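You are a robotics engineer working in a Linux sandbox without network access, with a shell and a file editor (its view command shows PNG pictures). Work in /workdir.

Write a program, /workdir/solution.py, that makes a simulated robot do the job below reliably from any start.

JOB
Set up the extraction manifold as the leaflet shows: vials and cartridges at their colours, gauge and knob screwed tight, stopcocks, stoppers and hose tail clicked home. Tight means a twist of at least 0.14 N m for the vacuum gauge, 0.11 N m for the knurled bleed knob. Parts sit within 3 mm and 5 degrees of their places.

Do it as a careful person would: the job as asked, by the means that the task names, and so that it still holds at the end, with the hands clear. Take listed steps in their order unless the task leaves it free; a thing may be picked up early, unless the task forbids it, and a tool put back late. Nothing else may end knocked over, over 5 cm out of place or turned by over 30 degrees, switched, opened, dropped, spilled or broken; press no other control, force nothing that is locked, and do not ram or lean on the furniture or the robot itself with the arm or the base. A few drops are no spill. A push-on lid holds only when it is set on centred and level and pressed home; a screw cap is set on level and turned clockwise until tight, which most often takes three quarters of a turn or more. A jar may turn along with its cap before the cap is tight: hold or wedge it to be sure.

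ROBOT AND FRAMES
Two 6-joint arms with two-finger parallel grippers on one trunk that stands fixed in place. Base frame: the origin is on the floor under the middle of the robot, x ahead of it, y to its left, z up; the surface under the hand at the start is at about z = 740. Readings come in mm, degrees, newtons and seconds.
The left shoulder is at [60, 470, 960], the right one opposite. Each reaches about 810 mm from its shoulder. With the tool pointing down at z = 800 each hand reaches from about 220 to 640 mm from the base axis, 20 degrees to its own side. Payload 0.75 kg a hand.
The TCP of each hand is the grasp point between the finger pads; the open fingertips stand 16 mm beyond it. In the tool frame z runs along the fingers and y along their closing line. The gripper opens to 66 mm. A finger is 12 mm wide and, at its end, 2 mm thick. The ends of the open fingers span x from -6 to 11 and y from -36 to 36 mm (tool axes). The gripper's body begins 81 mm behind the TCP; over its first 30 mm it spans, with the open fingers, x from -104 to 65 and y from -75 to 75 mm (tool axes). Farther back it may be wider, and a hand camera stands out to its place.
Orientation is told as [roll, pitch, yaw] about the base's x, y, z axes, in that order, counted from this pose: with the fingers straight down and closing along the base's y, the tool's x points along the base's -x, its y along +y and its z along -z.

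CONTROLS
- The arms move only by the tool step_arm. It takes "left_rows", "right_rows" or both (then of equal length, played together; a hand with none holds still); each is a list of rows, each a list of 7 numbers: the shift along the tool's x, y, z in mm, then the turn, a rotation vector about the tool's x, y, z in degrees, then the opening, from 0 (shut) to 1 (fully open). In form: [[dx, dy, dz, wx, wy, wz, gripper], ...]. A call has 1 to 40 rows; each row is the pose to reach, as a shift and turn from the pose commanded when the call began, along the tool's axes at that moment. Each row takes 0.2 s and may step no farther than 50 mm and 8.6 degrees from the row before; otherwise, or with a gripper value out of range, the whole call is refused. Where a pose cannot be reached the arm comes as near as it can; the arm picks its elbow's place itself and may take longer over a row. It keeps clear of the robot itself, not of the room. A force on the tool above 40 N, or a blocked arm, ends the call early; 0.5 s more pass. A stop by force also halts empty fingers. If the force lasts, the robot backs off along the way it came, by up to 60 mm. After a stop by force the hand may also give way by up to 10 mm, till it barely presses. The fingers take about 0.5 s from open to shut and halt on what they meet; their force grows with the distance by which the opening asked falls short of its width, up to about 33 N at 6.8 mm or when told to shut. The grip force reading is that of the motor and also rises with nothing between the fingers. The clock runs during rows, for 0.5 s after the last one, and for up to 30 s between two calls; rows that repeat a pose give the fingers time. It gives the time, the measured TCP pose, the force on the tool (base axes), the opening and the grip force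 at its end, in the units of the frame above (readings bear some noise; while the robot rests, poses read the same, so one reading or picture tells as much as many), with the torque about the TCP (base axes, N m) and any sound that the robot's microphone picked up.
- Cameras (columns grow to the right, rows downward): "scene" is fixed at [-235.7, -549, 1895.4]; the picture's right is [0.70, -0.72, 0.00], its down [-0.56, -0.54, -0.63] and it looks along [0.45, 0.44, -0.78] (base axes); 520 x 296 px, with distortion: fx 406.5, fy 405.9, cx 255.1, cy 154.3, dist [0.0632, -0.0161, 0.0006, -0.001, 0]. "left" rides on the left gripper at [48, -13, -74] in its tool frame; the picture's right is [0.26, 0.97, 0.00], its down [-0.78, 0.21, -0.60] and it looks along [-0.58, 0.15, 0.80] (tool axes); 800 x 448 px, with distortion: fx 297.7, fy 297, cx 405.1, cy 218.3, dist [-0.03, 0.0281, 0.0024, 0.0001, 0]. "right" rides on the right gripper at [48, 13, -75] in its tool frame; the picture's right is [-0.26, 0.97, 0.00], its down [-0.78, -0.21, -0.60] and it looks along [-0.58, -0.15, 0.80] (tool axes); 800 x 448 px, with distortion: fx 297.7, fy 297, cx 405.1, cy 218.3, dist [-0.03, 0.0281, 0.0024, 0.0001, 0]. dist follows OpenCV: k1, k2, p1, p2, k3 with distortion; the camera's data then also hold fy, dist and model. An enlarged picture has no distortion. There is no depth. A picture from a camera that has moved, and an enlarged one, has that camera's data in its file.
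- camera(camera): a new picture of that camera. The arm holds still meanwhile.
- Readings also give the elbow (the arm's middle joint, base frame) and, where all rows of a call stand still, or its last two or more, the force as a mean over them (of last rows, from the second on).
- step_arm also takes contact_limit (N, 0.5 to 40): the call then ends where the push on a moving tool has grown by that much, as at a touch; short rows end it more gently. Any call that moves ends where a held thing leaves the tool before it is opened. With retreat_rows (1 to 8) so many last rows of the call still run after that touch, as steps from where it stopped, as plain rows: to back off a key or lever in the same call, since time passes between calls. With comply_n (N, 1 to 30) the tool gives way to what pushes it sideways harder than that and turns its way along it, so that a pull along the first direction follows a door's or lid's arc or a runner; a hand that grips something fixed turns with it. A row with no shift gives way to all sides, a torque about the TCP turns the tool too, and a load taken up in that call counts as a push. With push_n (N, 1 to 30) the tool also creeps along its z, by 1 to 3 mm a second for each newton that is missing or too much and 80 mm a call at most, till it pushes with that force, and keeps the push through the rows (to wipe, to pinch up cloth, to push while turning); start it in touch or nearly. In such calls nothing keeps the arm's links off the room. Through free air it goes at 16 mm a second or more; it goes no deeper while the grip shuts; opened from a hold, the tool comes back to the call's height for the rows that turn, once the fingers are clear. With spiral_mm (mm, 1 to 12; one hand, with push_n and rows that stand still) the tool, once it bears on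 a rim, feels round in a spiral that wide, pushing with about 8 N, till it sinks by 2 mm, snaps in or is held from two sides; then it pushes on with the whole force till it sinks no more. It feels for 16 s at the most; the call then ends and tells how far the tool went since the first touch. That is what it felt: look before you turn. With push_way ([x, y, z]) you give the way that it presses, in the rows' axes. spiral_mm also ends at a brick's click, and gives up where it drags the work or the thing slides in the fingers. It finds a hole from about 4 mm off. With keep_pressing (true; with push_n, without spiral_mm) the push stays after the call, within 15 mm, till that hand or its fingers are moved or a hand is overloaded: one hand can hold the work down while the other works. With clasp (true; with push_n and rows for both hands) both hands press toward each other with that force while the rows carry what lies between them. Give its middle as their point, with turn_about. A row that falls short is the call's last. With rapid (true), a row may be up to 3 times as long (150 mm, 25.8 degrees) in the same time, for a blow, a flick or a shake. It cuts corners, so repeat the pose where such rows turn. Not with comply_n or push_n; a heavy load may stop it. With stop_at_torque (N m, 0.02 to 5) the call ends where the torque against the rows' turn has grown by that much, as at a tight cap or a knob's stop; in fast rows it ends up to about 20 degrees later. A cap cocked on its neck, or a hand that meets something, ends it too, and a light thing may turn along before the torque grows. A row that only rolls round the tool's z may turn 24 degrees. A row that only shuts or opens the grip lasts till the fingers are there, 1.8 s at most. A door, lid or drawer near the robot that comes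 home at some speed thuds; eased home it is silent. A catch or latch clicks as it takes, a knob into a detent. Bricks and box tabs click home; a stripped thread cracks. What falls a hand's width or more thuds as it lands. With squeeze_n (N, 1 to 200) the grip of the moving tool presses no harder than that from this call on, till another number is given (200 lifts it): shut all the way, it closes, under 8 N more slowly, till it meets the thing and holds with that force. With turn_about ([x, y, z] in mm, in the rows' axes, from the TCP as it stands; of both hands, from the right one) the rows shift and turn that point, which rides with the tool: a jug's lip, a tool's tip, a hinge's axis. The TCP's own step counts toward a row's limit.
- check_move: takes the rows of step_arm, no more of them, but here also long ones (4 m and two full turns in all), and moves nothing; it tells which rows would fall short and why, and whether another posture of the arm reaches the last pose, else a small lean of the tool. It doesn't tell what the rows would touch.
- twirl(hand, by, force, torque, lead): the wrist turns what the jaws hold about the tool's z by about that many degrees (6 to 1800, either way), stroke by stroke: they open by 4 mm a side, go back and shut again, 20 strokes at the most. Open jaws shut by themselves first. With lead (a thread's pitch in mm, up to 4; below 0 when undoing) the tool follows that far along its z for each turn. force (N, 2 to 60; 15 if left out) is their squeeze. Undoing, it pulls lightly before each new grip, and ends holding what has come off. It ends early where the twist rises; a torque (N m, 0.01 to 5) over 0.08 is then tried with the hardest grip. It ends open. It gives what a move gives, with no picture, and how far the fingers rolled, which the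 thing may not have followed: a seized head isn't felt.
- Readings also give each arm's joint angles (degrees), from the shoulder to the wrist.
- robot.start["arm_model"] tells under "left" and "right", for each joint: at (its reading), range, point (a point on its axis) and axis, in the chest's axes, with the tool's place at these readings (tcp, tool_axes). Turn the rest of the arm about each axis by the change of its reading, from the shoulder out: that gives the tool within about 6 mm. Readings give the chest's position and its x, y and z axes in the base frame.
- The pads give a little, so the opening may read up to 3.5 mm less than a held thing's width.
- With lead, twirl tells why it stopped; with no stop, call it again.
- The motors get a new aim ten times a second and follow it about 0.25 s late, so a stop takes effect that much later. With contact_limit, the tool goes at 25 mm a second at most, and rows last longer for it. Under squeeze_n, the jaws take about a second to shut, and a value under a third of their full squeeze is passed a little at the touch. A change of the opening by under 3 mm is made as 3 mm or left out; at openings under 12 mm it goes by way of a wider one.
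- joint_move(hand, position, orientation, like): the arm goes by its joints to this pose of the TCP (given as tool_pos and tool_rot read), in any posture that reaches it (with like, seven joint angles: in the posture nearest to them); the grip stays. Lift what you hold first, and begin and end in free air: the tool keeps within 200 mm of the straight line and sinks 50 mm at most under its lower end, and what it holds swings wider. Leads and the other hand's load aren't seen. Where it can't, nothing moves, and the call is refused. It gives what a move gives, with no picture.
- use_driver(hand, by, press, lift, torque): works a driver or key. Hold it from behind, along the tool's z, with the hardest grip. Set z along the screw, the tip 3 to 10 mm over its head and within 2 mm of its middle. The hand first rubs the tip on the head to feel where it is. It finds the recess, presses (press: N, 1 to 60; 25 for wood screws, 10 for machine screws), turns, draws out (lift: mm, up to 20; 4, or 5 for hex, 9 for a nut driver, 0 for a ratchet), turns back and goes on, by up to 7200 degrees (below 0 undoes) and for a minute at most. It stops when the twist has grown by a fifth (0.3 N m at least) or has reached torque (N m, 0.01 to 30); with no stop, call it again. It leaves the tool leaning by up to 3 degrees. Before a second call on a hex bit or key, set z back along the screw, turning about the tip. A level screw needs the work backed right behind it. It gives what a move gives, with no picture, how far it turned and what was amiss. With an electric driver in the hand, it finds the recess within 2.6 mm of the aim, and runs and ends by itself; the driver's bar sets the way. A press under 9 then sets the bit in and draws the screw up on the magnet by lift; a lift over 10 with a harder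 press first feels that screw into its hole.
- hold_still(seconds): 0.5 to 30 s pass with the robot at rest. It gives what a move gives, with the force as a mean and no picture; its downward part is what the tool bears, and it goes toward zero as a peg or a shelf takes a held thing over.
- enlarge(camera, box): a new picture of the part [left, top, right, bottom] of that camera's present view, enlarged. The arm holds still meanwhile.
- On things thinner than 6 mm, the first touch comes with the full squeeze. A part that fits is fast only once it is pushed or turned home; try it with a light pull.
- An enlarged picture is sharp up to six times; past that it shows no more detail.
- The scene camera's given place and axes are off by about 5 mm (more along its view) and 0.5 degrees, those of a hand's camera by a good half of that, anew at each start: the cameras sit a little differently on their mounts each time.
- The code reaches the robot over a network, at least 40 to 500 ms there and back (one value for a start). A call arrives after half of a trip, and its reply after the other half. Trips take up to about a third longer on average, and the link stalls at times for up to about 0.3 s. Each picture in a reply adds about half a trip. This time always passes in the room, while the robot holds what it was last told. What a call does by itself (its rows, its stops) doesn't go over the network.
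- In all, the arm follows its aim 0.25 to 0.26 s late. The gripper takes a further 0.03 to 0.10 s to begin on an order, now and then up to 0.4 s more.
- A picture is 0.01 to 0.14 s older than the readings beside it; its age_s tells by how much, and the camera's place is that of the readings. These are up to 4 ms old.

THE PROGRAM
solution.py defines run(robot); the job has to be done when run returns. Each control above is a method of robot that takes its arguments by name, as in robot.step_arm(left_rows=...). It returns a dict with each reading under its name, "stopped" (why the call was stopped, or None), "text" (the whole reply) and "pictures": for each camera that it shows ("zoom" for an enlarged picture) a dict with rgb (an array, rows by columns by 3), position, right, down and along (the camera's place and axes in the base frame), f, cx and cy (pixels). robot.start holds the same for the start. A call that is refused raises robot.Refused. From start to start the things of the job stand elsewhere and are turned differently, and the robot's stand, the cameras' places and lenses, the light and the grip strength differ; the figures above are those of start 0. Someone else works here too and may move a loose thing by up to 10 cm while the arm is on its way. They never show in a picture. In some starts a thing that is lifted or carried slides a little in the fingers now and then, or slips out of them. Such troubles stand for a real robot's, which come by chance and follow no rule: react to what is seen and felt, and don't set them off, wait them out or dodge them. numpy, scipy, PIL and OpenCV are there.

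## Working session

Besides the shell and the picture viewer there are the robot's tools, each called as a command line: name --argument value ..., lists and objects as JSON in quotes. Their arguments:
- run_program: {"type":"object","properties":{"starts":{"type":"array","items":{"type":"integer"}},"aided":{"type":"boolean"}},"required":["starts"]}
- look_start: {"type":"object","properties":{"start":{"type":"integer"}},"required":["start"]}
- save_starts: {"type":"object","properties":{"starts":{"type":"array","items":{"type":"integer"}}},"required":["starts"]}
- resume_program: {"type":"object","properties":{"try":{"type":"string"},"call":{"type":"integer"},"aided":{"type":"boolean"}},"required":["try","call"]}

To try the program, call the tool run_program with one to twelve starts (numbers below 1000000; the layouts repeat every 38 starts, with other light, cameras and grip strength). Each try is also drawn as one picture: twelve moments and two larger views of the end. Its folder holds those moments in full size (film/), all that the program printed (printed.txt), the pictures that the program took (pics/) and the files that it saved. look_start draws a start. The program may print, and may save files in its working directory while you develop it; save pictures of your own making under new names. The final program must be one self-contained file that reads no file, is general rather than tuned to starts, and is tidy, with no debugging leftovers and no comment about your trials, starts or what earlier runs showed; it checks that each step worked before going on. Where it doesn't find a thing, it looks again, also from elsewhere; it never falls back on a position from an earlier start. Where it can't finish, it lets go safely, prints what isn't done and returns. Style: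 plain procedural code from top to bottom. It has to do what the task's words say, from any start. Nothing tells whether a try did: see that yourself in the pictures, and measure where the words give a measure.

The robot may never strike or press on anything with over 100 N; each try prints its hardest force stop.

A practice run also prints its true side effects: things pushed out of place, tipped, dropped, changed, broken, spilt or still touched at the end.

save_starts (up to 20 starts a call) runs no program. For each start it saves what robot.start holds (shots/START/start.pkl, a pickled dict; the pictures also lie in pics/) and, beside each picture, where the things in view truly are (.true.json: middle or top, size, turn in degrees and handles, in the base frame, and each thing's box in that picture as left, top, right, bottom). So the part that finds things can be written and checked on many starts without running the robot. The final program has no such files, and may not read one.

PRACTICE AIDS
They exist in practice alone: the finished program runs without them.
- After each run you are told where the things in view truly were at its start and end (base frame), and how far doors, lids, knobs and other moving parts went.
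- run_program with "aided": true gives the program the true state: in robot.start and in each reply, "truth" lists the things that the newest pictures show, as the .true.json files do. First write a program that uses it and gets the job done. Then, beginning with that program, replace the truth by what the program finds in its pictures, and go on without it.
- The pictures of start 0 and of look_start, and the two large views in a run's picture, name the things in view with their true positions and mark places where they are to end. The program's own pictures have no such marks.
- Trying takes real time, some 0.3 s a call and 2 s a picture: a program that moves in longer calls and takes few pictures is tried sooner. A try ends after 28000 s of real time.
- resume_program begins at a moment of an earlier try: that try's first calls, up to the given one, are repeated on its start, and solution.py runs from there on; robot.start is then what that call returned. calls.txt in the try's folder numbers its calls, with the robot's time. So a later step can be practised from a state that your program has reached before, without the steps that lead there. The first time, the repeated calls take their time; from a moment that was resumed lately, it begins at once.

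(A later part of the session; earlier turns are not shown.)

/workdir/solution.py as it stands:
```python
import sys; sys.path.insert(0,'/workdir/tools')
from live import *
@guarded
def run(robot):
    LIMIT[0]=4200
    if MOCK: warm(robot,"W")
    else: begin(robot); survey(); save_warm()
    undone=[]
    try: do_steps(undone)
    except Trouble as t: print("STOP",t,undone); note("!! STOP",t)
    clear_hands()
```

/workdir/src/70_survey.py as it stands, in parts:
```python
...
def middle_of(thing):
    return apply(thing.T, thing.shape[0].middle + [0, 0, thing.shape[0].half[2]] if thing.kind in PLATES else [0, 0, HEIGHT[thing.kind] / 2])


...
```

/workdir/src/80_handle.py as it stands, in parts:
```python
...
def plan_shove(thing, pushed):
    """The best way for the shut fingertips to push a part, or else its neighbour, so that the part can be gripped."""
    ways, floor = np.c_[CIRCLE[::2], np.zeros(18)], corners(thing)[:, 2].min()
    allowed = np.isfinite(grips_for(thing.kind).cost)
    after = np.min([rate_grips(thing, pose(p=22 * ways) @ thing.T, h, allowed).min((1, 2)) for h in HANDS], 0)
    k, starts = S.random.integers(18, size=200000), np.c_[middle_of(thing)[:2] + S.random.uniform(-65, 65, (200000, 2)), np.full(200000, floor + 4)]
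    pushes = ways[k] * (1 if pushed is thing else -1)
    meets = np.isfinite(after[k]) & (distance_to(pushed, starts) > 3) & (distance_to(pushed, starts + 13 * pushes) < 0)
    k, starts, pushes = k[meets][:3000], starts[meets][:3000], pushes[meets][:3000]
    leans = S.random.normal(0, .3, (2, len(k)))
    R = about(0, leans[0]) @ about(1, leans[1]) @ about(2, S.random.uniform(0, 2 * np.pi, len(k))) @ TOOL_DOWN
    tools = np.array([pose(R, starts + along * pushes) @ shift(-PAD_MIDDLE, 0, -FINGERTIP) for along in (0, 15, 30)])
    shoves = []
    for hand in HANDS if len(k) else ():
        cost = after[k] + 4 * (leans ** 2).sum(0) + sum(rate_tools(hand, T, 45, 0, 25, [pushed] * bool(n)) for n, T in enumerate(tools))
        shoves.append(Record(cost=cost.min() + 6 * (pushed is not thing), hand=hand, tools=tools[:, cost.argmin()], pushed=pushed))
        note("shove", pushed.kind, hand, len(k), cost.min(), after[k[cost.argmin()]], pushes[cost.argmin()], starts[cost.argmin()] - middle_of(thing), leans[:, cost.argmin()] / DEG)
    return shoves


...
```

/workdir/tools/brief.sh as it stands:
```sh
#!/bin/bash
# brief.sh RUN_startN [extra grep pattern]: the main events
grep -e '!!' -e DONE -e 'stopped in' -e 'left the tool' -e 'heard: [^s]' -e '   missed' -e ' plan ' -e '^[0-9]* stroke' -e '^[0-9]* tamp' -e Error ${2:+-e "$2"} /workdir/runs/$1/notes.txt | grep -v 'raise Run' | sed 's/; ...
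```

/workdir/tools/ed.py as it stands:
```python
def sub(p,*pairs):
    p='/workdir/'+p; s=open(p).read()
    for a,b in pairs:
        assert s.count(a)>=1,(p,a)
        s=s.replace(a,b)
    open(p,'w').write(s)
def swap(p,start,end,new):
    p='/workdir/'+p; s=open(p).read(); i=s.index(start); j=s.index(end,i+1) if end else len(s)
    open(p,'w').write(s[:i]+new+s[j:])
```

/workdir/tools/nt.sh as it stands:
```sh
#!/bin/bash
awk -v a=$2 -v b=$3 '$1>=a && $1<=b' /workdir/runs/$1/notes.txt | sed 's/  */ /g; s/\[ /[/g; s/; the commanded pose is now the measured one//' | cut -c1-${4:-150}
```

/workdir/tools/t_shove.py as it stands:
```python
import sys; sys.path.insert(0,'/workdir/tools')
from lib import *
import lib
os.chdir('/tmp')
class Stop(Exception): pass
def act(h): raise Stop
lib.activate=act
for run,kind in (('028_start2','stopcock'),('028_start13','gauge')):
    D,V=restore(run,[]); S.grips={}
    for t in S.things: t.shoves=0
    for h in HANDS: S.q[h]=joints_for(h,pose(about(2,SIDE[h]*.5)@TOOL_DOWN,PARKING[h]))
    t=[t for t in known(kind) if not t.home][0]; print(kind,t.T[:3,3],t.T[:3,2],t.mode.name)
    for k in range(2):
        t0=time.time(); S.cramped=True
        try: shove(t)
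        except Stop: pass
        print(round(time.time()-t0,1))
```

```bash
cd /workdir; python - <<'E'
import sys; sys.path.insert(0,'tools')
from ed import *
sub('src/80_handle.py',
('''    shoves = []
    for hand in HANDS if len(k) else ():
        cost = after[k] + 4 * (leans ** 2).sum(0) + sum(''','''    shoves, lever = [], abs(np.cross(starts - middle_of(pushed), pushes)[:, 2])
    for hand in HANDS if len(k) else ():
        cost = after[k] + lever / 15 + 4 * (leans ** 2).sum(0) + sum('''),
("cost.min() + 6 * (pushed is not thing)","cost.min() + 3 * pushed.shoves + 2 * (pushed.kind in RESTS)"))
E
python tools/t_shove.py | grep right; grep -n "def middle_of" -A4 src/*.py; time python tools/mock.py 2 2>&1 | tail -5;  grep -c . /tmp/m_start2/notes.txt; grep -e '!!' -e shove -e corners /tmp/m_start2/notes.txt | head
```

```text
0 shove stopcock right 1235 8.10 3.01 [0.94 0.34 0.  ] [-20.27   6.42  -2.18] [-3.07  3.23]
0 shove tray right 3000 5.43 1.39 [-0.17 -0.99 -0.  ] [33.91  5.34 -2.18] [-7.89  3.92]
0 shove stopcock right 1244 8.44 3.01 [0.94 0.34 0.  ] [-18.35   6.81  -2.18] [5.58 3.57]
0 shove tray right 3000 5.55 1.38 [ 0.5  -0.87 -0.  ] [-38.91   2.12  -2.18] [ 3.51 -2.46]
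0 shove gauge right 514 inf 4.01 [0.94 0.34 0.  ] [-22.05 -11.94 -14.63] [ 8.86 21.52]
0 shove gauge right 552 inf 3.27 [0.77 0.64 0.  ] [-20.96 -18.61 -14.63] [-13.1  -33.83]
src/70_survey.py:139:def middle_of(thing):
src/70_survey.py-140-    return apply(thing.T, thing.shape[0].middle + [0, 0, thing.shape[0].half[2]] if thing.kind in PLATES else [0, 0, HEIGHT[thing.kind] / 2])
src/70_survey.py-141-
src/70_survey.py-142-
src/70_survey.py-143-def find_plates():
STOP there is no grip for the stopcock ['stopcock', 'red cartridge', 'yellow cartridge', 'green cartridge', 'blue cartridge']
cpu 81 calls 753 MB 187
mock time 1636
546
690   corners [-10.36 -10.28  -9.62  -9.7 ]
692   corners [-16.53 -16.49 -16.07 -16.12]
925   corners [-4.67 -4.9  -5.   -4.77]
929   corners [-12.96 -13.27 -13.3  -13.  ]
1352 shove stopcock left 1229 inf 1.15 [-0.17  0.99  0.  ] [ 17.96 -14.64  -2.11] [-16.22  -4.53]
1352 shove stopcock right 1229 7.20 2.20 [0.94 0.34 0.  ] [-17.45   8.99  -2.11] [1.91 3.22]
1352 shove tray left 3000 inf 1.15 [ 0.17 -0.99 -0.  ] [-3.81  4.45 -2.11] [0.86 5.95]
1352 shove tray right 3000 5.06 1.15 [-0.17 -0.99 -0.  ] [35.06  4.19 -2.11] [ 6.97 -6.47]
1371 !! there is no grip for the stopcock
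1379 shove stopcock left 1150 inf 2.20 [0.94 0.34 0.  ] [-22.35   0.8   -2.11] [14.63 19.58]
real	1m21.286s
user	1m20.290s
sys	0m0.980s
```

```bash
cd /workdir; bash tools/nt.sh 028_start6 1918 2030 120 | grep -v -e arrive -e "sink 5" | cut -c1-110; bash tools/nt.sh 028_start6 2130 2172 120 | grep -v -e arrive -e "sink 5"| cut -c1-110;  python tools/show.py c2 o 028_start6 t1935-1990 | head -c 100
```

```text
1918 handle 0.00 0.62 0.30
1918 refit stopcock 0.79 0.79 134 [0.08 0.3 0.03] [-0.01 -0.35 -1.11] [0. -0. 1. 872.48]
1918 off stopcock [0.04 -0.31 0.02 -0.01 -0.35 -1.42]
1918 DONE stopcock
1918 off stopcock [-202.77 568.95 -124.05 95.6 -33.08 82.65]
1918 plan stopcock right tilt 70 height 29.80 grip 2.25 take 5.12 total 9.37 direct 9.37 False
1934 handle 0.00 0.70 0.25
1934 refit stopcock 0.96 0.96 211 [-0.06 -0.07 0.01] [0.12 -0.12 -1.34] [0.95 0.31 0. 746.74]
1943 closed 10.40 of 12 13.50
1944 closed 10.40 of 12 29.50
1946 handle 0.00 0.70 0.38
1946 grip stopcock 0 0.95 170 [-0.62 0.24 0.64] [-4.13 0.14 -1.31]
1946 turn 1.83
1954 handle 0.00 0.70 0.68
1954 grip stopcock 0 0.80 175 [0.19 -0.02 -0.16] [-12.17 0.16 -4.36]
1954 plate cover 0.67 198 [0.39 -1.02 0.12 -0.21 0.07 -0. ] sd [0.26 0.08 0.08 0.07]
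1954 !! the right arm cannot go straight there
1958 turn 1.78
1969 handle 10.00 0.70 0.59
1969 grip stopcock 0 0.79 172 [0.37 0.05 -0.34] [8.84 0.54 3.12]
1969 plate tray 0.65 180 [-2.07 -0.98 0.55 -0.23 -0.35 0.41] sd [0.45 0.2 0.08 0.26]
1976 sink 0 [0.31 0.03 7.58] [-13.5, -1.0, 9.4] 10.40
1977 sink 0 [0.78 0.3 7.39] [-12.9, -2.5, 13.6] 10.40
1980 sink 10 [0.95 0.35 7.39] [-4.8, -1.2, 18.4] 10.40
1980 missed 7.39 [0.78 0.3 -0.61]
1984 handle 10.00 0.70 0.62
1984 grip stopcock 0 0.76 172 [-0.2 0.24 0.33] [0.11 -0.67 0.55]
1984 plate tray 0.65 177 [-1.24 2.02 -0.28 0. 0.1 0.69] sd [0.5 0.24 0.08 0.3 ]
1992 sink 0 [0.72 -0.12 8.06] [-11.1, -1.1, 8.3] 10.40
1994 sink 10 [0.96 -0.11 7.88] [-10.3, -1.9, 17.9] 10.40
1994 missed 7.88 [0.22 0.38 0.06]
1999 handle 10.00 0.70 0.61
1999 grip stopcock 0 0.76 172 [-0.1 -0.06 0.21] [-0.39 -0.54 -0.19]
1999 plate tray 0.65 172 [0.1 0.91 -0.24 -0.04 0.06 0.46] sd [0.51 0.23 0.08 0.31]
2006 sink 0 [1.36 0.14 8.45] [-10.5, -1.4, 5.2] 10.40
2008 sink 0 [1.79 0.15 8.07] [-14.3, -1.7, 12.0] 10.40
2010 sink 10 [2.06 0.02 8.01] [9.9, -2.1, 15.7] 10.40
2010 missed 8.01 [2.79 -1.35 0.07]
2015 handle 10.00 0.70 0.61
2015 grip stopcock 0 0.77 171 [-0.08 0.02 0.13] [-0.18 -0.17 -0.05]
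2015 plate tray 0.66 174 [-1.49 -0.4 0.27 -0.09 -0.08 0.29] sd [0.63 0.32 0.09 0.29]
2024 sink 0 [0.84 -0.03 7.99] [-13.3, -1.7, 9.1] 10.40
2025 sink 0 [1.76 0.53 7.84] [-14.7, -4.1, 15.0] 10.40
2028 sink 10 [2.11 0.7 7.53] [-3.4, -0.8, 18.4] 10.40
2028 missed 7.53 [2.26 -0.97 -0.16]
2134 sink 0 [0.35 -0.33 6.92] [-10.0, -1.2, 7.3] 10.40
2136 sink 0 [0.66 -0.42 6.08] [-13.1, -3.4, 14.5] 10.40
2146 plate tray 0.95 160 [4.8 -1.12 -0.66 0.26 0.12 -0.86] sd [0.1 0.13 0.32 0.07]
2153 handle 0.00 1.40 0.34
2153 inspect stopcock [405. -305. 769.] [('plugged', 0.96), ('plugged', 0.94), ('plugged', 0.07)]
2153 seen stopcock plugged 0.96 [404. -305. 770.] 0
2153 off stopcock [-145.73 383.84 -119.02 0.33 -0.38 109.43]
2153 plan stopcock right tilt 60 height 34.50 grip 1.80 take 2.99 total 6.22 direct 6.22 False
2159 handle 15.00 0.69 0.27
2159 refit stopcock 0.71 0.71 203 [-0.28 -0.2 0.09] [0.01 -0.32 -1.86] [0.01 0. 1. 751.18]
2166 closed 10.80 of 12 12.90
2166 closed 10.40 of 12 29.50
2169 handle 10.00 0.70 0.61
2169 grip stopcock 0 0.82 185 [0.01 -0.11 0.37] [-7.62 0.9 -4.82]
2169 turn 1.45
2169 !! out of the right arm's reach
2170 turn 0.90
```

View /workdir/v/m.png

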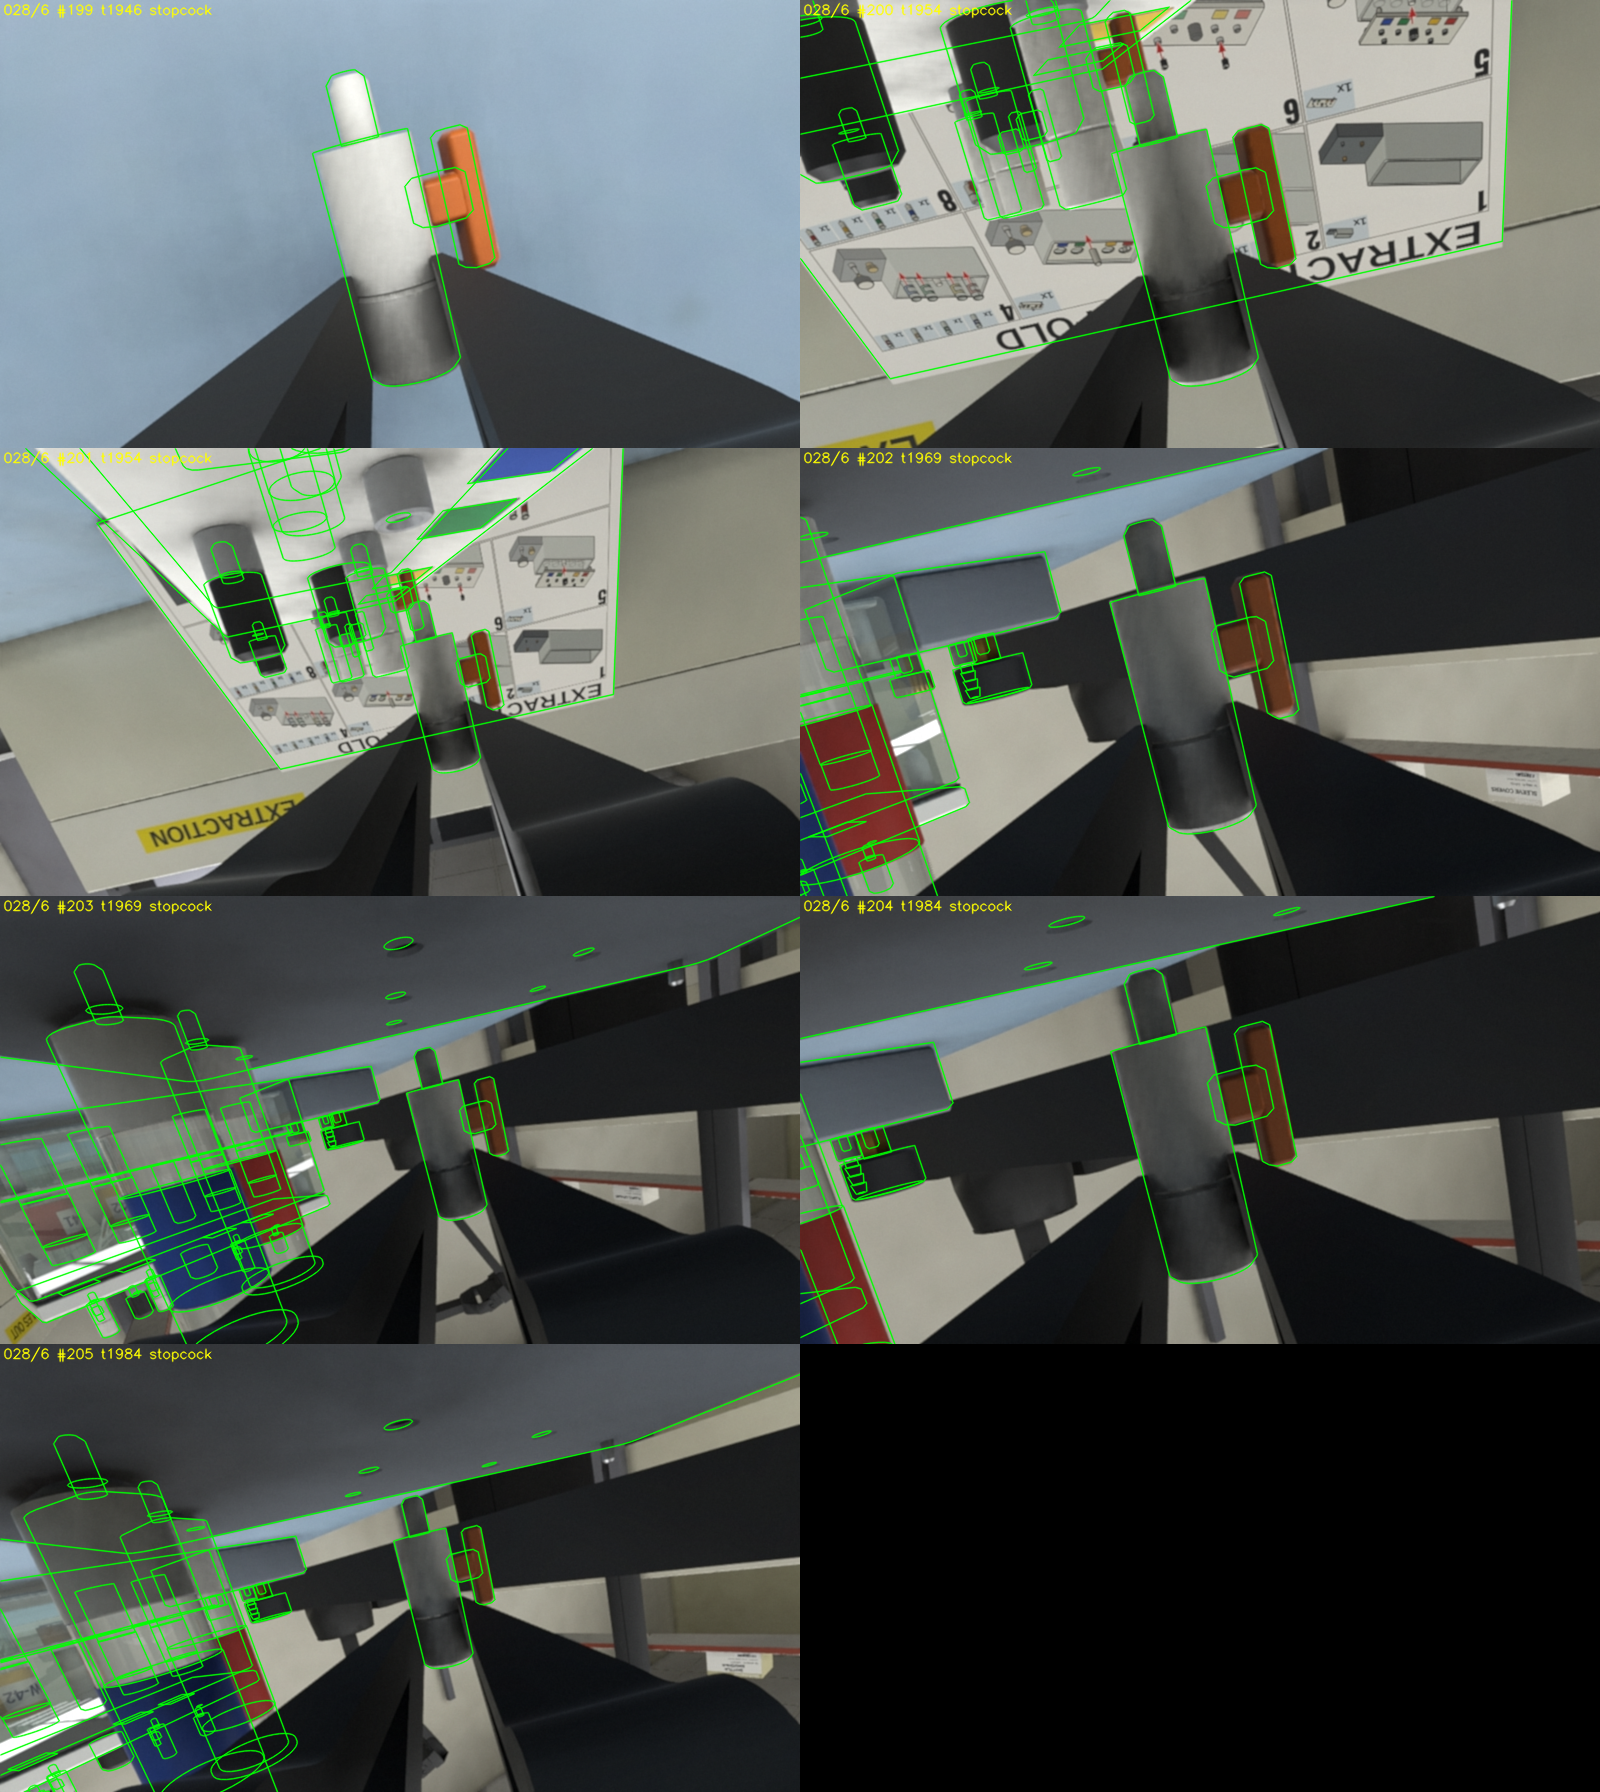

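```bash
cd /workdir; sed -n 159,178p src/50_find.py;  grep -h -B1 -A3 "does not sit" runs/028_start16/notes.txt runs/028_start2/notes.txt | grep -v -e "plate carrier" | sed 's/  */ /g' | cut -c1-130; bash tools/nt.sh 028_start16 1725 1747 130 | grep -v arrive;  bash tools/nt.sh 028_start2 1455 1479 130 | grep -v arrive
```

```text
def with_handle(fitter, views, cameras, kind, T):
    """The fit that a fitter gives from the pose T; for a stopcock, begun anew if the handle shows elsewhere."""
    fit = fitter(T)
    if kind == "stopcock":
        roll, shown = find_handle(views, cameras, fit.T)
        if abs(roll) > 11 * DEG:
            fit = fitter(T @ pose(about(2, roll + gap(T, fit.T)[5])))
            roll, shown = find_handle(views, cameras, fit.T)
        side_on = all(abs(unit(apply(inv(fit.T), camera[:3, 3]) - HANDLE.mean(0))[0]) > .66 for camera in cameras)
        fit.handle_seen = shown > .25 and abs(roll) < 11 * DEG and not side_on
        note("  handle", roll / DEG, shown, np.sqrt(np.linalg.inv(fit.firmness + np.diag([1, 1, 1, 1e3, 1e3, 1]))[5, 5]) / DEG)
    return fit


def fit_part(kind, T, views, place=(6, 6, 1), angle=(4, 4, 15), any_roll=True):
    """Fits a part to views, and rates the fit from 0 to 1."""
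    cameras = [camera_of(v) for v in views]
    middle = EZ * HEIGHT[kind] / 2
1327 off cover [ 3.37 1.05 -0.45 0.19 -0.02 -0.02]
1327 !! the cover does not sit in its place
--
1747 off stopcock [ 0.88 0.03 0.65 0.05 0.04 -13.3 ]
1747 !! the stopcock does not sit in its place
1758 plate cover 0.93 207 [-0.53 -0.77 -2.03 0.57 -0.34 -0.05] sd [0.09 0.15 0.27 0.07]
1765 handle 5.00 1.40 0.33
1765 inspect stopcock [402. 132. 891.] [(None, 0.89), ('lying', 0.16)]
--
2253 off yellow cartridge [ -2.7 -1.8 1.1 -0.24 -1.03 117.12]
2253 !! the yellow cartridge does not sit in its place
2264 plate cover 0.92 160 [ 0.57 -1.06 -0.02 0.16 -0.13 0.09] sd [0.13 0.2 0.33 0.1 ]
2274 inspect yellow cartridge [485. 150. 942.] [(None, 0.92), ('inverted', 0.28), ('lying', 0.21)]
2274 seen yellow cartridge None 0.92 [481. 147. 942.] 1
--
1479 off stopcock [ -0.03 1.23 0.01 -0.41 1.41 -11.49]
1479 !! the stopcock does not sit in its place
1490 plate cover 0.94 135 [ 0.1 1.94 -1.04 0.06 -0.12 -0.36] sd [0.26 0.23 0.39 0.13]
1498 handle 0.00 1.28 0.54
1498 inspect stopcock [459. 106. 889.] [(None, 0.68)]
1727 handle 0.00 0.70 0.42
1727 grip stopcock 0 0.93 188 [0.4 0.61 -1.42] [1.59 1.3 1.52]
1727 turn 2.48
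1734 handle 5.00 0.69 0.98
1734 grip stopcock 0 0.82 191 [0.18 -0.02 -0.18] [-11.89 0.6 -3.67]
1734 plate cover 0.80 147 [1.03 1.47 -1.19 0.25 -0.28 0.13] sd [0.35 0.15 0.21 0.14]
1741 sink 0 [-0.63 0.7 6.16] [-0.8, 0.0, 3.1] 10.70
1742 sink 0 [-0.54 -0.2 1.64] [-3.3, -11.2, 4.8] 10.40
1747 handle 0.00 0.70 0.48
1747 refit stopcock 0.78 0.78 217 [-0.31 0.31 0.76] [-0.09 0.14 -13.68] [-0. -0.01 1. 873.56]
1747 off stopcock [0.24 -0.37 0.76 -0.09 0.14 -13.44]
1747 plate cover 0.57 133 [-0.71 -0.39 0.19 -0.13 0.11 -0.14] sd [0.61 0.15 0.13 0.21]
1747 off stopcock [0.88 0.03 0.65 0.05 0.04 -13.3 ]
1747 !! the stopcock does not sit in its place
1457 closed 11.20 of 12 7.40
1459 closed 10.50 of 12 31.20
1461 handle 10.00 0.52 0.64
1461 grip stopcock 0 0.82 180 [-0.5 0.68 0.57] [-1.22 0.14 -0.04]
1461 turn 1.38
1466 handle 5.00 0.70 0.63
1466 grip stopcock 0 0.90 181 [0.25 0. 0.12] [-0.95 0.03 -1.26]
1466 plate cover 0.94 180 [-0.74 -0.44 -0.65 -0.01 -0.12 -0.02] sd [0.22 0.05 0.11 0.04]
1472 sink 0 [0.89 0.51 7.74] [4.3, 5.7, 6.4] 10.50
1473 sink 0 [1.75 2.03 7.84] [8.0, 9.1, 9.1] 10.50
1475 sink 5 [0.68 0.36 2.02] [-6.1, -7.8, 4.1] 10.50
1479 handle 5.00 0.70 0.46
1479 refit stopcock 0.83 0.83 168 [0.34 -0.31 0.32] [-0.49 1.69 -11.64] [-0.02 -0.01 1. 870.83]
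1479 off stopcock [0.08 0.45 0.32 -0.5 1.68 -11.26]
1479 plate cover 0.91 153 [-0.08 -0.99 0.51 -0.05 0.28 0.23] sd [0.28 0.09 0.14 0.09]
1479 off stopcock [-0.03 1.23 0.01 -0.41 1.41 -11.49]
1479 !! the stopcock does not sit in its place
```

run_program --starts '[18,19,22,23,24,25,26,40,30]'

```text
start 18: the program ran to its end; ended at 2574 s after 1247 calls; force stops 0; side effects: none; picture: runs/029_start18/film.png
truly, at the start (base frame, mm): glass manifold chamber middle [435.0, 104.0, 797.0], turned 62.0 degrees; vial carrier middle [282.0, 451.0, 788.0], turned -80.0 degrees; manifold cover middle [608.0, 513.0, 772.0], turned 76.0 degrees; red collection vial middle [488.0, 378.0, 786.0], turned -37.0 degrees; red extraction cartridge middle [505.0, -233.0, 790.0], turned -90.0 degrees; yellow collection vial middle [450.0, 580.0, 786.0], turned -111.0 degrees; yellow extraction cartridge middle [535.0, -397.0, 752.0], turned -144.0 degrees; green collection vial middle [461.0, 321.0, 786.0], turned -119.0 degrees; green extraction cartridge middle [602.0, -144.0, 782.0], turned 174.0 degrees; blue collection vial middle [441.0, 529.0, 786.0], turned -108.0 degrees; blue extraction cartridge middle [581.0, -271.0, 782.0], turned 134.0 degrees; stopcock middle [473.0, -151.0, 745.0], turned -62.0 degrees; stopcock middle [441.0, -233.0, 769.0], turned -90.0 degrees; stopcock middle [441.0, -277.0, 769.0], turned -90.0 degrees; stopcock middle [502.0, -402.0, 745.0], turned 99.0 degrees; port stopper middle [314.0, -123.0, 746.0], turned -44.0 degrees
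truly, at the end (base frame, mm): glass manifold chamber middle [433.0, 106.0, 797.0], turned 63.0 degrees; vial carrier middle [409.0, 58.0, 796.0], turned 63.0 degrees; manifold cover middle [409.0, 57.0, 863.0], turned 63.0 degrees; red extraction cartridge middle [371.0, -18.0, 942.0], turned -6.0 degrees; yellow extraction cartridge middle [391.0, 22.0, 942.0], turned -85.0 degrees; green extraction cartridge middle [427.0, 93.0, 942.0], turned 178.0 degrees; blue extraction cartridge middle [446.0, 133.0, 942.0], turned -44.0 degrees; stopcock middle [430.0, 91.0, 890.0], turned 62.0 degrees; stopcock middle [395.0, 20.0, 890.0], turned 65.0 degrees; stopcock middle [375.0, -19.0, 890.0], turned 63.0 degrees; stopcock middle [450.0, 131.0, 890.0], turned 64.0 degrees; port stopper middle [404.0, 129.0, 884.0], turned -144.0 degrees; port stopper middle [349.0, 18.0, 884.0], turned -70.0 degrees; vacuum gauge middle [465.0, 231.0, 799.0], turned 15.0 degrees; knurled bleed knob middle [511.0, 188.0, 792.0], turned 25.0 degrees; hose tail middle [532.0, 229.0, 799.0], turned 99.0 degrees
cpu 175 calls 1247 MB 288

start 19: the program ran to its end; ended at 2442 s after 1229 calls; force stops 2, the hardest at 40 N; side effects: none; picture: runs/029_start19/film.png
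truly, at the start (base frame, mm): glass manifold chamber middle [440.0, 160.0, 797.0], turned -50.0 degrees; vial carrier middle [308.0, 470.0, 788.0], turned -81.0 degrees; manifold cover middle [624.0, 593.0, 772.0], turned -65.0 degrees; red collection vial middle [468.0, 404.0, 786.0], turned -114.0 degrees; red extraction cartridge middle [583.0, -80.0, 782.0], turned -129.0 degrees; yellow collection vial middle [409.0, 687.0, 786.0], turned 77.0 degrees; yellow extraction cartridge middle [515.0, -315.0, 752.0], turned -170.0 degrees; green collection vial middle [409.0, 424.0, 786.0], turned -99.0 degrees; green extraction cartridge middle [482.0, -98.0, 790.0], turned -93.0 degrees; blue collection vial middle [405.0, 552.0, 786.0], turned 25.0 degrees; blue extraction cartridge middle [580.0, -160.0, 782.0], turned 29.0 degrees; stopcock middle [419.0, -94.0, 769.0], turned -93.0 degrees; stopcock middle [416.0, -138.0, 769.0], turned -93.0 degrees; stopcock middle [413.0, -182.0, 769.0], turned -93.0 degrees; stopcock middle [423.0, -319.0, 745.0], turned 174.0 degrees; port stopper middle [363.0, -91.0, 763.0], turned -93.0 degrees
truly, at the end (base frame, mm): glass manifold chamber middle [393.0, 162.0, 797.0], turned -67.0 degrees; vial carrier middle [373.0, 212.0, 796.0], turned -67.0 degrees; manifold cover middle [371.0, 213.0, 863.0], turned -67.0 degrees; red collection vial middle [340.0, 289.0, 798.0], turned -117.0 degrees; red extraction cartridge middle [339.0, 290.0, 942.0], turned -13.0 degrees; yellow extraction cartridge middle [356.0, 249.0, 942.0], turned 48.0 degrees; green extraction cartridge middle [387.0, 176.0, 942.0], turned -136.0 degrees; blue extraction cartridge middle [404.0, 136.0, 942.0], turned 5.0 degrees; stopcock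 middle [383.0, 175.0, 890.0], turned -70.0 degrees; stopcock middle [352.0, 248.0, 890.0], turned -68.0 degrees; stopcock middle [400.0, 134.0, 890.0], turned -67.0 degrees; stopcock middle [335.0, 289.0, 890.0], turned -68.0 degrees; port stopper middle [429.0, 170.0, 884.0], turned 169.0 degrees; port stopper middle [380.0, 284.0, 884.0], turned -172.0 degrees
cpu 170 calls 1229 MB 282

start 22: the program ran to its end; ended at 2329 s after 1103 calls; force stops 0; side effects: none; picture: runs/029_start22/film.png
truly, at the start (base frame, mm): glass manifold chamber middle [394.0, 248.0, 797.0], turned 146.0 degrees; vial carrier middle [239.0, 597.0, 788.0], turned -89.0 degrees; manifold cover middle [528.0, 648.0, 772.0], turned -22.0 degrees; red collection vial middle [378.0, 521.0, 786.0], turned -85.0 degrees; red extraction cartridge middle [572.0, -100.0, 782.0], turned 3.0 degrees; yellow collection vial middle [348.0, 677.0, 786.0], turned 125.0 degrees; yellow extraction cartridge middle [510.0, -190.0, 782.0], turned 123.0 degrees; green collection vial middle [437.0, 433.0, 786.0], turned -156.0 degrees; green extraction cartridge middle [554.0, 9.0, 782.0], turned 58.0 degrees; blue collection vial middle [329.0, 560.0, 786.0], turned 69.0 degrees; blue extraction cartridge middle [431.0, -172.0, 790.0], turned -89.0 degrees; stopcock middle [422.0, 45.0, 745.0], turned 128.0 degrees; stopcock middle [366.0, -129.0, 769.0], turned -89.0 degrees; stopcock middle [367.0, -173.0, 769.0], turned -89.0 degrees; stopcock middle [367.0, -217.0, 769.0], turned -89.0 degrees; port stopper middle [361.0, 50.0, 746.0], turned -44.0 degrees
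truly, at the end (base frame, mm): glass manifold chamber middle [391.0, 251.0, 797.0], turned 146.0 degrees; vial carrier middle [434.0, 222.0, 796.0], turned 146.0 degrees; manifold cover middle [437.0, 222.0, 863.0], turned 146.0 degrees; red extraction cartridge middle [507.0, 175.0, 942.0], turned -15.0 degrees; yellow extraction cartridge middle [470.0, 199.0, 942.0], turned -76.0 degrees; green extraction cartridge middle [404.0, 244.0, 942.0], turned 3.0 degrees; blue collection vial middle [365.0, 268.0, 798.0], turned 112.0 degrees; blue extraction cartridge middle [368.0, 268.0, 942.0], turned -41.0 degrees; stopcock middle [370.0, 272.0, 890.0], turned 147.0 degrees; stopcock middle [473.0, 202.0, 890.0], turned 145.0 degrees; stopcock middle [509.0, 178.0, 890.0], turned 146.0 degrees; port stopper middle [366.0, 226.0, 884.0], turned -129.0 degrees; port stopper middle [469.0, 157.0, 884.0], turned 42.0 degrees; vacuum gauge middle [271.0, 298.0, 799.0], turned 103.0 degrees; knurled bleed knob middle [320.0, 338.0, 792.0], turned -65.0 degrees; hose tail middle [281.0, 364.0, 799.0], turned 50.0 degrees
cpu 135 calls 1103 MB 293

start 23: the program ran to its end; ended at 2452 s after 1228 calls; force stops 0; side effects: none; picture: runs/029_start23/film.png
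truly, at the start (base frame, mm): glass manifold chamber middle [424.0, 258.0, 797.0], turned -162.0 degrees; vial carrier middle [295.0, 533.0, 788.0], turned -80.0 degrees; manifold cover middle [566.0, 723.0, 772.0], turned 78.0 degrees; red collection vial middle [425.0, 534.0, 786.0], turned -123.0 degrees; red extraction cartridge middle [456.0, -27.0, 790.0], turned -65.0 degrees; yellow collection vial middle [382.0, 738.0, 786.0], turned -97.0 degrees; yellow extraction cartridge middle [671.0, -79.0, 782.0], turned -105.0 degrees; green collection vial middle [480.0, 496.0, 786.0], turned -22.0 degrees; green extraction cartridge middle [596.0, 100.0, 782.0], turned 54.0 degrees; blue collection vial middle [428.0, 661.0, 786.0], turned -102.0 degrees; blue extraction cartridge middle [654.0, -13.0, 782.0], turned -178.0 degrees; stopcock middle [333.0, 8.0, 745.0], turned -124.0 degrees; stopcock middle [398.0, -54.0, 769.0], turned -65.0 degrees; stopcock middle [416.0, -94.0, 769.0], turned -65.0 degrees; stopcock middle [435.0, -134.0, 769.0], turned -65.0 degrees; port stopper middle [328.0, -38.0, 763.0], turned -65.0 degrees
truly, at the end (base frame, mm): glass manifold chamber middle [421.0, 262.0, 797.0], turned -164.0 degrees; vial carrier middle [471.0, 278.0, 796.0], turned -164.0 degrees; manifold cover middle [472.0, 278.0, 863.0], turned -164.0 degrees; red collection vial middle [551.0, 301.0, 798.0], turned 102.0 degrees; red extraction cartridge middle [552.0, 301.0, 942.0], turned -31.0 degrees; yellow collection vial middle [510.0, 289.0, 798.0], turned -26.0 degrees; yellow extraction cartridge middle [510.0, 289.0, 942.0], turned 102.0 degrees; green collection vial middle [432.0, 267.0, 798.0], turned -25.0 degrees; green extraction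 cartridge middle [433.0, 267.0, 942.0], turned 54.0 degrees; blue extraction cartridge middle [654.0, -13.0, 782.0], turned -178.0 degrees; stopcock middle [390.0, 258.0, 890.0], turned -165.0 degrees; stopcock middle [432.0, 270.0, 890.0], turned -160.0 degrees; stopcock middle [551.0, 305.0, 890.0], turned -164.0 degrees; stopcock middle [509.0, 293.0, 890.0], turned -164.0 degrees; port stopper middle [422.0, 226.0, 884.0], turned 98.0 degrees; vacuum gauge middle [308.0, 200.0, 799.0], turned 57.0 degrees
STOP there is no grip for the blue cartridge ['blue cartridge']
cpu 146 calls 1228 MB 288

start 24: the program ran to its end; ended at 1992 s after 890 calls; force stops 0; side effects: none; picture: runs/029_start24/film.png
truly, at the start (base frame, mm): glass manifold chamber middle [479.0, 91.0, 797.0], turned -90.0 degrees; vial carrier middle [284.0, 386.0, 788.0], turned -91.0 degrees; manifold cover middle [614.0, 449.0, 772.0], turned 17.0 degrees; red collection vial middle [369.0, 401.0, 786.0], turned -112.0 degrees; red extraction cartridge middle [505.0, -233.0, 790.0], turned -90.0 degrees; yellow collection vial middle [433.0, 632.0, 786.0], turned 168.0 degrees; yellow extraction cartridge middle [616.0, -269.0, 782.0], turned 159.0 degrees; green collection vial middle [409.0, 352.0, 786.0], turned -177.0 degrees; green extraction cartridge middle [604.0, -162.0, 782.0], turned -18.0 degrees; blue collection vial middle [329.0, 550.0, 786.0], turned -81.0 degrees; blue extraction cartridge middle [662.0, -210.0, 782.0], turned 55.0 degrees; stopcock middle [590.0, -5.0, 745.0], turned -134.0 degrees; stopcock middle [441.0, -233.0, 769.0], turned -90.0 degrees; stopcock middle [441.0, -277.0, 769.0], turned -90.0 degrees; stopcock middle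 [602.0, -365.0, 745.0], turned -31.0 degrees; port stopper middle [385.0, -233.0, 763.0], turned -90.0 degrees
truly, at the end (base frame, mm): glass manifold chamber middle [464.0, 58.0, 797.0], turned -93.0 degrees; vial carrier middle [467.0, 114.0, 796.0], turned -93.0 degrees; manifold cover middle [467.0, 111.0, 863.0], turned -93.0 degrees; red collection vial middle [471.0, 199.0, 798.0], turned 65.0 degrees; red extraction cartridge middle [505.0, -233.0, 790.0], turned -90.0 degrees; yellow extraction cartridge middle [616.0, -269.0, 782.0], turned 159.0 degrees; green extraction cartridge middle [604.0, -162.0, 782.0], turned -18.0 degrees; blue extraction cartridge middle [662.0, -210.0, 782.0], turned 55.0 degrees; stopcock middle [590.0, -5.0, 745.0], turned -134.0 degrees; stopcock middle [459.0, 27.0, 890.0], turned -94.0 degrees; stopcock middle [461.0, 71.0, 890.0], turned -92.0 degrees; stopcock middle [602.0, -365.0, 745.0], turned -31.0 degrees; port stopper middle [506.0, 171.0, 884.0], turned 70.0 degrees; port stopper middle [500.0, 47.0, 884.0], turned 30.0 degrees; knurled bleed knob middle [427.0, -49.0, 792.0], turned -33.0 degrees; hose tail middle [424.0, -95.0, 799.0], turned 142.0 degrees
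STOP there is no grip for the stopcock ['stopcock', 'stopcock', 'red cartridge', 'yellow cartridge', 'green cartridge', 'blue cartridge']
cpu 126 calls 890 MB 284

start 25: the program ran to its end; ended at 2385 s after 1082 calls; force stops 0; side effects: none; picture: runs/029_start25/film.png
truly, at the start (base frame, mm): glass manifold chamber middle [409.0, 256.0, 797.0], turned 4.0 degrees; vial carrier middle [289.0, 500.0, 788.0], turned -90.0 degrees; manifold cover middle [560.0, 525.0, 772.0], turned -70.0 degrees; red collection vial middle [385.0, 482.0, 786.0], turned -88.0 degrees; red extraction cartridge middle [655.0, -168.0, 782.0], turned 129.0 degrees; yellow collection vial middle [370.0, 653.0, 786.0], turned 149.0 degrees; yellow extraction cartridge middle [499.0, -206.0, 782.0], turned 44.0 degrees; green collection vial middle [405.0, 399.0, 786.0], turned -153.0 degrees; green extraction cartridge middle [584.0, 16.0, 752.0], turned 89.0 degrees; blue collection vial middle [370.0, 554.0, 786.0], turned -90.0 degrees; blue extraction cartridge middle [641.0, -106.0, 782.0], turned -153.0 degrees; stopcock middle [420.0, 3.0, 769.0], turned -87.0 degrees; stopcock middle [422.0, -41.0, 769.0], turned -87.0 degrees; stopcock middle [424.0, -85.0, 769.0], turned -87.0 degrees; stopcock middle [395.0, -230.0, 745.0], turned -122.0 degrees; port stopper middle [364.0, 0.0, 763.0], turned -87.0 degrees
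truly, at the end (base frame, mm): glass manifold chamber middle [400.0, 267.0, 797.0], turned 7.0 degrees; vial carrier middle [345.0, 260.0, 796.0], turned 7.0 degrees; manifold cover middle [345.0, 261.0, 863.0], turned 7.0 degrees; red extraction cartridge middle [262.0, 250.0, 942.0], turned 120.0 degrees; yellow extraction cartridge middle [305.0, 256.0, 942.0], turned 40.0 degrees; green extraction cartridge middle [385.0, 265.0, 942.0], turned 92.0 degrees; blue extraction cartridge middle [428.0, 271.0, 942.0], turned 92.0 degrees; stopcock middle [306.0, 252.0, 890.0], turned 6.0 degrees; stopcock middle [429.0, 267.0, 890.0], turned 7.0 degrees; stopcock middle [386.0, 261.0, 890.0], turned 14.0 degrees; stopcock middle [262.0, 247.0, 890.0], turned 7.0 degrees; port stopper middle [279.0, 289.0, 884.0], turned -113.0 degrees; port stopper middle [402.0, 304.0, 884.0], turned -142.0 degrees; vacuum gauge middle [521.0, 310.0, 799.0], turned 41.0 degrees; knurled bleed knob middle [511.0, 248.0, 792.0], turned 2.0 degrees; hose tail middle [557.0, 253.0, 799.0], turned 61.0 degrees
cpu 125 calls 1082 MB 290

start 26: the program ran to its end; ended at 2580 s after 990 calls; force stops 0; side effects: spe gauge on the floor; picture: runs/029_start26/film.png
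truly, at the start (base frame, mm): glass manifold chamber middle [479.0, 268.0, 797.0], turned -127.0 degrees; vial carrier middle [276.0, 606.0, 788.0], turned -93.0 degrees; manifold cover middle [633.0, 641.0, 772.0], turned 27.0 degrees; red collection vial middle [464.0, 629.0, 786.0], turned -128.0 degrees; red extraction cartridge middle [591.0, 10.0, 752.0], turned 97.0 degrees; yellow collection vial middle [417.0, 827.0, 786.0], turned 115.0 degrees; yellow extraction cartridge middle [601.0, -166.0, 782.0], turned 17.0 degrees; green collection vial middle [298.0, 440.0, 786.0], turned -105.0 degrees; green extraction cartridge middle [602.0, 37.0, 783.0], turned -150.0 degrees; blue collection vial middle [401.0, 565.0, 786.0], turned 163.0 degrees; blue extraction cartridge middle [640.0, -23.0, 757.0], turned -91.0 degrees; stopcock middle [441.0, 11.0, 769.0], turned -90.0 degrees; stopcock middle [441.0, -33.0, 769.0], turned -90.0 degrees; stopcock middle [441.0, -77.0, 769.0], turned -90.0 degrees; stopcock middle [461.0, -194.0, 745.0], turned 176.0 degrees; port stopper middle [385.0, 11.0, 763.0], turned -90.0 degrees
truly, at the end (base frame, mm): glass manifold chamber middle [479.0, 268.0, 797.0], turned -127.0 degrees; vial carrier middle [276.0, 606.0, 788.0], turned -93.0 degrees; manifold cover middle [633.0, 641.0, 772.0], turned 27.0 degrees; red collection vial middle [464.0, 629.0, 786.0], turned -128.0 degrees; red extraction cartridge middle [591.0, 10.0, 752.0], turned 97.0 degrees; yellow collection vial middle [417.0, 827.0, 786.0], turned 115.0 degrees; yellow extraction cartridge middle [601.0, -166.0, 782.0], turned 17.0 degrees; green collection vial middle [298.0, 440.0, 786.0], turned -105.0 degrees; green extraction cartridge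 middle [602.0, 37.0, 783.0], turned -150.0 degrees; blue collection vial middle [401.0, 565.0, 786.0], turned 163.0 degrees; blue extraction cartridge middle [640.0, -23.0, 757.0], turned -91.0 degrees; stopcock middle [441.0, -33.0, 769.0], turned -90.0 degrees; stopcock middle [441.0, -77.0, 769.0], turned -90.0 degrees; stopcock middle [461.0, -194.0, 745.0], turned 176.0 degrees; vacuum gauge middle [-592.0, 72.0, 22.0], turned -160.0 degrees; hose tail middle [362.0, 164.0, 799.0], turned -147.0 degrees
STOP no gauge is to be found ['knob', 'gauge', 'carrier', 'red vial', 'yellow vial', 'green vial', 'blue vial', 'cover', 'stopper', 'stopper', 'stopcock', 'stopcock', 'stopcock', 'stopcock', 'red cartridge', 'yellow cartridge', 'green cartridge', 'blue cartridge']
cpu 179 calls 990 MB 282

start 40: the program ran to its end; ended at 2297 s after 1183 calls; force stops 0; side effects: none; picture: runs/029_start40/film.png
truly, at the start (base frame, mm): glass manifold chamber middle [484.0, 82.0, 797.0], turned -112.0 degrees; vial carrier middle [285.0, 332.0, 788.0], turned -98.0 degrees; manifold cover middle [630.0, 462.0, 772.0], turned 167.0 degrees; red collection vial middle [518.0, 335.0, 786.0], turned -68.0 degrees; red extraction cartridge middle [608.0, -142.0, 782.0], turned -15.0 degrees; yellow collection vial middle [444.0, 568.0, 786.0], turned 79.0 degrees; yellow extraction cartridge middle [534.0, -410.0, 782.0], turned 90.0 degrees; green collection vial middle [424.0, 349.0, 786.0], turned -74.0 degrees; green extraction cartridge middle [552.0, -137.0, 782.0], turned -115.0 degrees; blue collection vial middle [409.0, 438.0, 786.0], turned 78.0 degrees; blue extraction cartridge middle [584.0, -193.0, 782.0], turned -150.0 degrees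; stopcock middle [398.0, -153.0, 745.0], turned 91.0 degrees; stopcock middle [441.0, -233.0, 769.0], turned -90.0 degrees; stopcock middle [441.0, -277.0, 769.0], turned -90.0 degrees; stopcock middle [445.0, -423.0, 745.0], turned 163.0 degrees; port stopper middle [385.0, -189.0, 763.0], turned -90.0 degrees
truly, at the end (base frame, mm): glass manifold chamber middle [452.0, 80.0, 797.0], turned -124.0 degrees; vial carrier middle [481.0, 126.0, 796.0], turned -125.0 degrees; manifold cover middle [481.0, 125.0, 863.0], turned -124.0 degrees; red extraction cartridge middle [528.0, 194.0, 942.0], turned -131.0 degrees; yellow extraction cartridge middle [504.0, 158.0, 942.0], turned -36.0 degrees; green extraction cartridge middle [458.0, 91.0, 942.0], turned -55.0 degrees; blue extraction cartridge middle [433.0, 55.0, 942.0], turned -174.0 degrees; stopcock middle [525.0, 196.0, 890.0], turned -125.0 degrees; stopcock middle [430.0, 58.0, 890.0], turned -125.0 degrees; stopcock middle [455.0, 94.0, 890.0], turned -127.0 degrees; stopcock middle [500.0, 160.0, 890.0], turned -122.0 degrees; port stopper middle [475.0, 53.0, 884.0], turned 59.0 degrees; vacuum gauge middle [403.0, -39.0, 799.0], turned 5.0 degrees; knurled bleed knob middle [364.0, 9.0, 792.0], turned 89.0 degrees; hose tail middle [338.0, -29.0, 799.0], turned -41.0 degrees
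cpu 156 calls 1183 MB 282

start 30: the program ran to its end; ended at 2737 s after 1238 calls; force stops 1, the hardest at 40 N; side effects: none; picture: runs/029_start30/film.png
truly, at the start (base frame, mm): glass manifold chamber middle [542.0, 192.0, 797.0], turned -82.0 degrees; vial carrier middle [338.0, 483.0, 788.0], turned -88.0 degrees; manifold cover middle [598.0, 540.0, 772.0], turned -101.0 degrees; red collection vial middle [455.0, 484.0, 786.0], turned -14.0 degrees; red extraction cartridge middle [555.0, -133.0, 790.0], turned -90.0 degrees; yellow collection vial middle [425.0, 603.0, 786.0], turned -9.0 degrees; yellow extraction cartridge middle [562.0, -299.0, 782.0], turned 50.0 degrees; green collection vial middle [394.0, 301.0, 786.0], turned 9.0 degrees; green extraction cartridge middle [582.0, -23.0, 752.0], turned -5.0 degrees; blue collection vial middle [485.0, 562.0, 786.0], turned 34.0 degrees; blue extraction cartridge middle [615.0, -184.0, 782.0], turned -85.0 degrees; stopcock middle [491.0, -41.0, 745.0], turned 163.0 degrees; stopcock middle [491.0, -133.0, 769.0], turned -90.0 degrees; stopcock middle [491.0, -177.0, 769.0], turned -90.0 degrees; stopcock middle [491.0, -221.0, 769.0], turned -90.0 degrees; port stopper middle [407.0, -8.0, 746.0], turned 177.0 degrees
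truly, at the end (base frame, mm): glass manifold chamber middle [504.0, 207.0, 797.0], turned -93.0 degrees; vial carrier middle [506.0, 262.0, 796.0], turned -94.0 degrees; manifold cover middle [506.0, 261.0, 863.0], turned -93.0 degrees; red extraction cartridge middle [511.0, 346.0, 942.0], turned -151.0 degrees; yellow extraction cartridge middle [508.0, 302.0, 942.0], turned 87.0 degrees; green extraction cartridge middle [504.0, 222.0, 942.0], turned -68.0 degrees; blue collection vial middle [501.0, 178.0, 798.0], turned 1.0 degrees; blue extraction cartridge middle [501.0, 178.0, 942.0], turned -123.0 degrees; stopcock middle [507.0, 346.0, 890.0], turned -95.0 degrees; stopcock middle [505.0, 302.0, 890.0], turned -93.0 degrees; stopcock middle [497.0, 178.0, 890.0], turned -94.0 degrees; stopcock middle [500.0, 222.0, 890.0], turned -93.0 degrees; port stopper middle [546.0, 321.0, 884.0], turned 129.0 degrees; port stopper middle [539.0, 197.0, 884.0], turned -16.0 degrees; vacuum gauge middle [524.0, 79.0, 799.0], turned 45.0 degrees; knurled bleed knob middle [466.0, 101.0, 792.0], turned -166.0 degrees
cpu 141 calls 1238 MB 285
```

```bash
cd /workdir; sort -n /tmp/mem.log | head -1; for s in 26 23 24; do echo "== $s"; bash tools/brief.sh 029_start$s | awk 'length>150' | cut -c1-1100; done
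```

```text
1612
== 26
 418 plan gauge right tilt -120 h3 total 14.22 ('lying', ([246., 61., 762.])); 496 plan gauge left tilt -40 h28.20 total 6.55 ; 521 >> 199 heard: thud | the held thing left the tool; 521 !! the left arm was stopped on its way: the held thing left the tool; 581 plan gauge left tilt 30 h28.20 total 3.45 ; 608 >> 236 heard: thud | the held thing left the tool; 608 !! the left arm was stopped on its way: the held thing left the tool; 1073 !! no gauge is to be found;******* 2568 !! STOP no gauge is to be found;
== 23
 2146 plan yellow cartridge right tilt 50 h58.33 total 9.49 ('plugged', ([324., -35., 748.])); 2194 plan yellow cartridge left tilt 10 h33.33 total 2.15 ; missed 9.90; -> 2272
== 24
 1651 plan stopcock right tilt 40 h34.50 total 6.19 ; 1711 tamp left -10 0.72; 1739 !! the stopcock has not clicked home; 1752 tamp left 10 0.72; 1779 !! the stopcock has not clicked home; 1793 plan stopcock left tilt 10 h29.80 total 2.87 ; -> 1837
```

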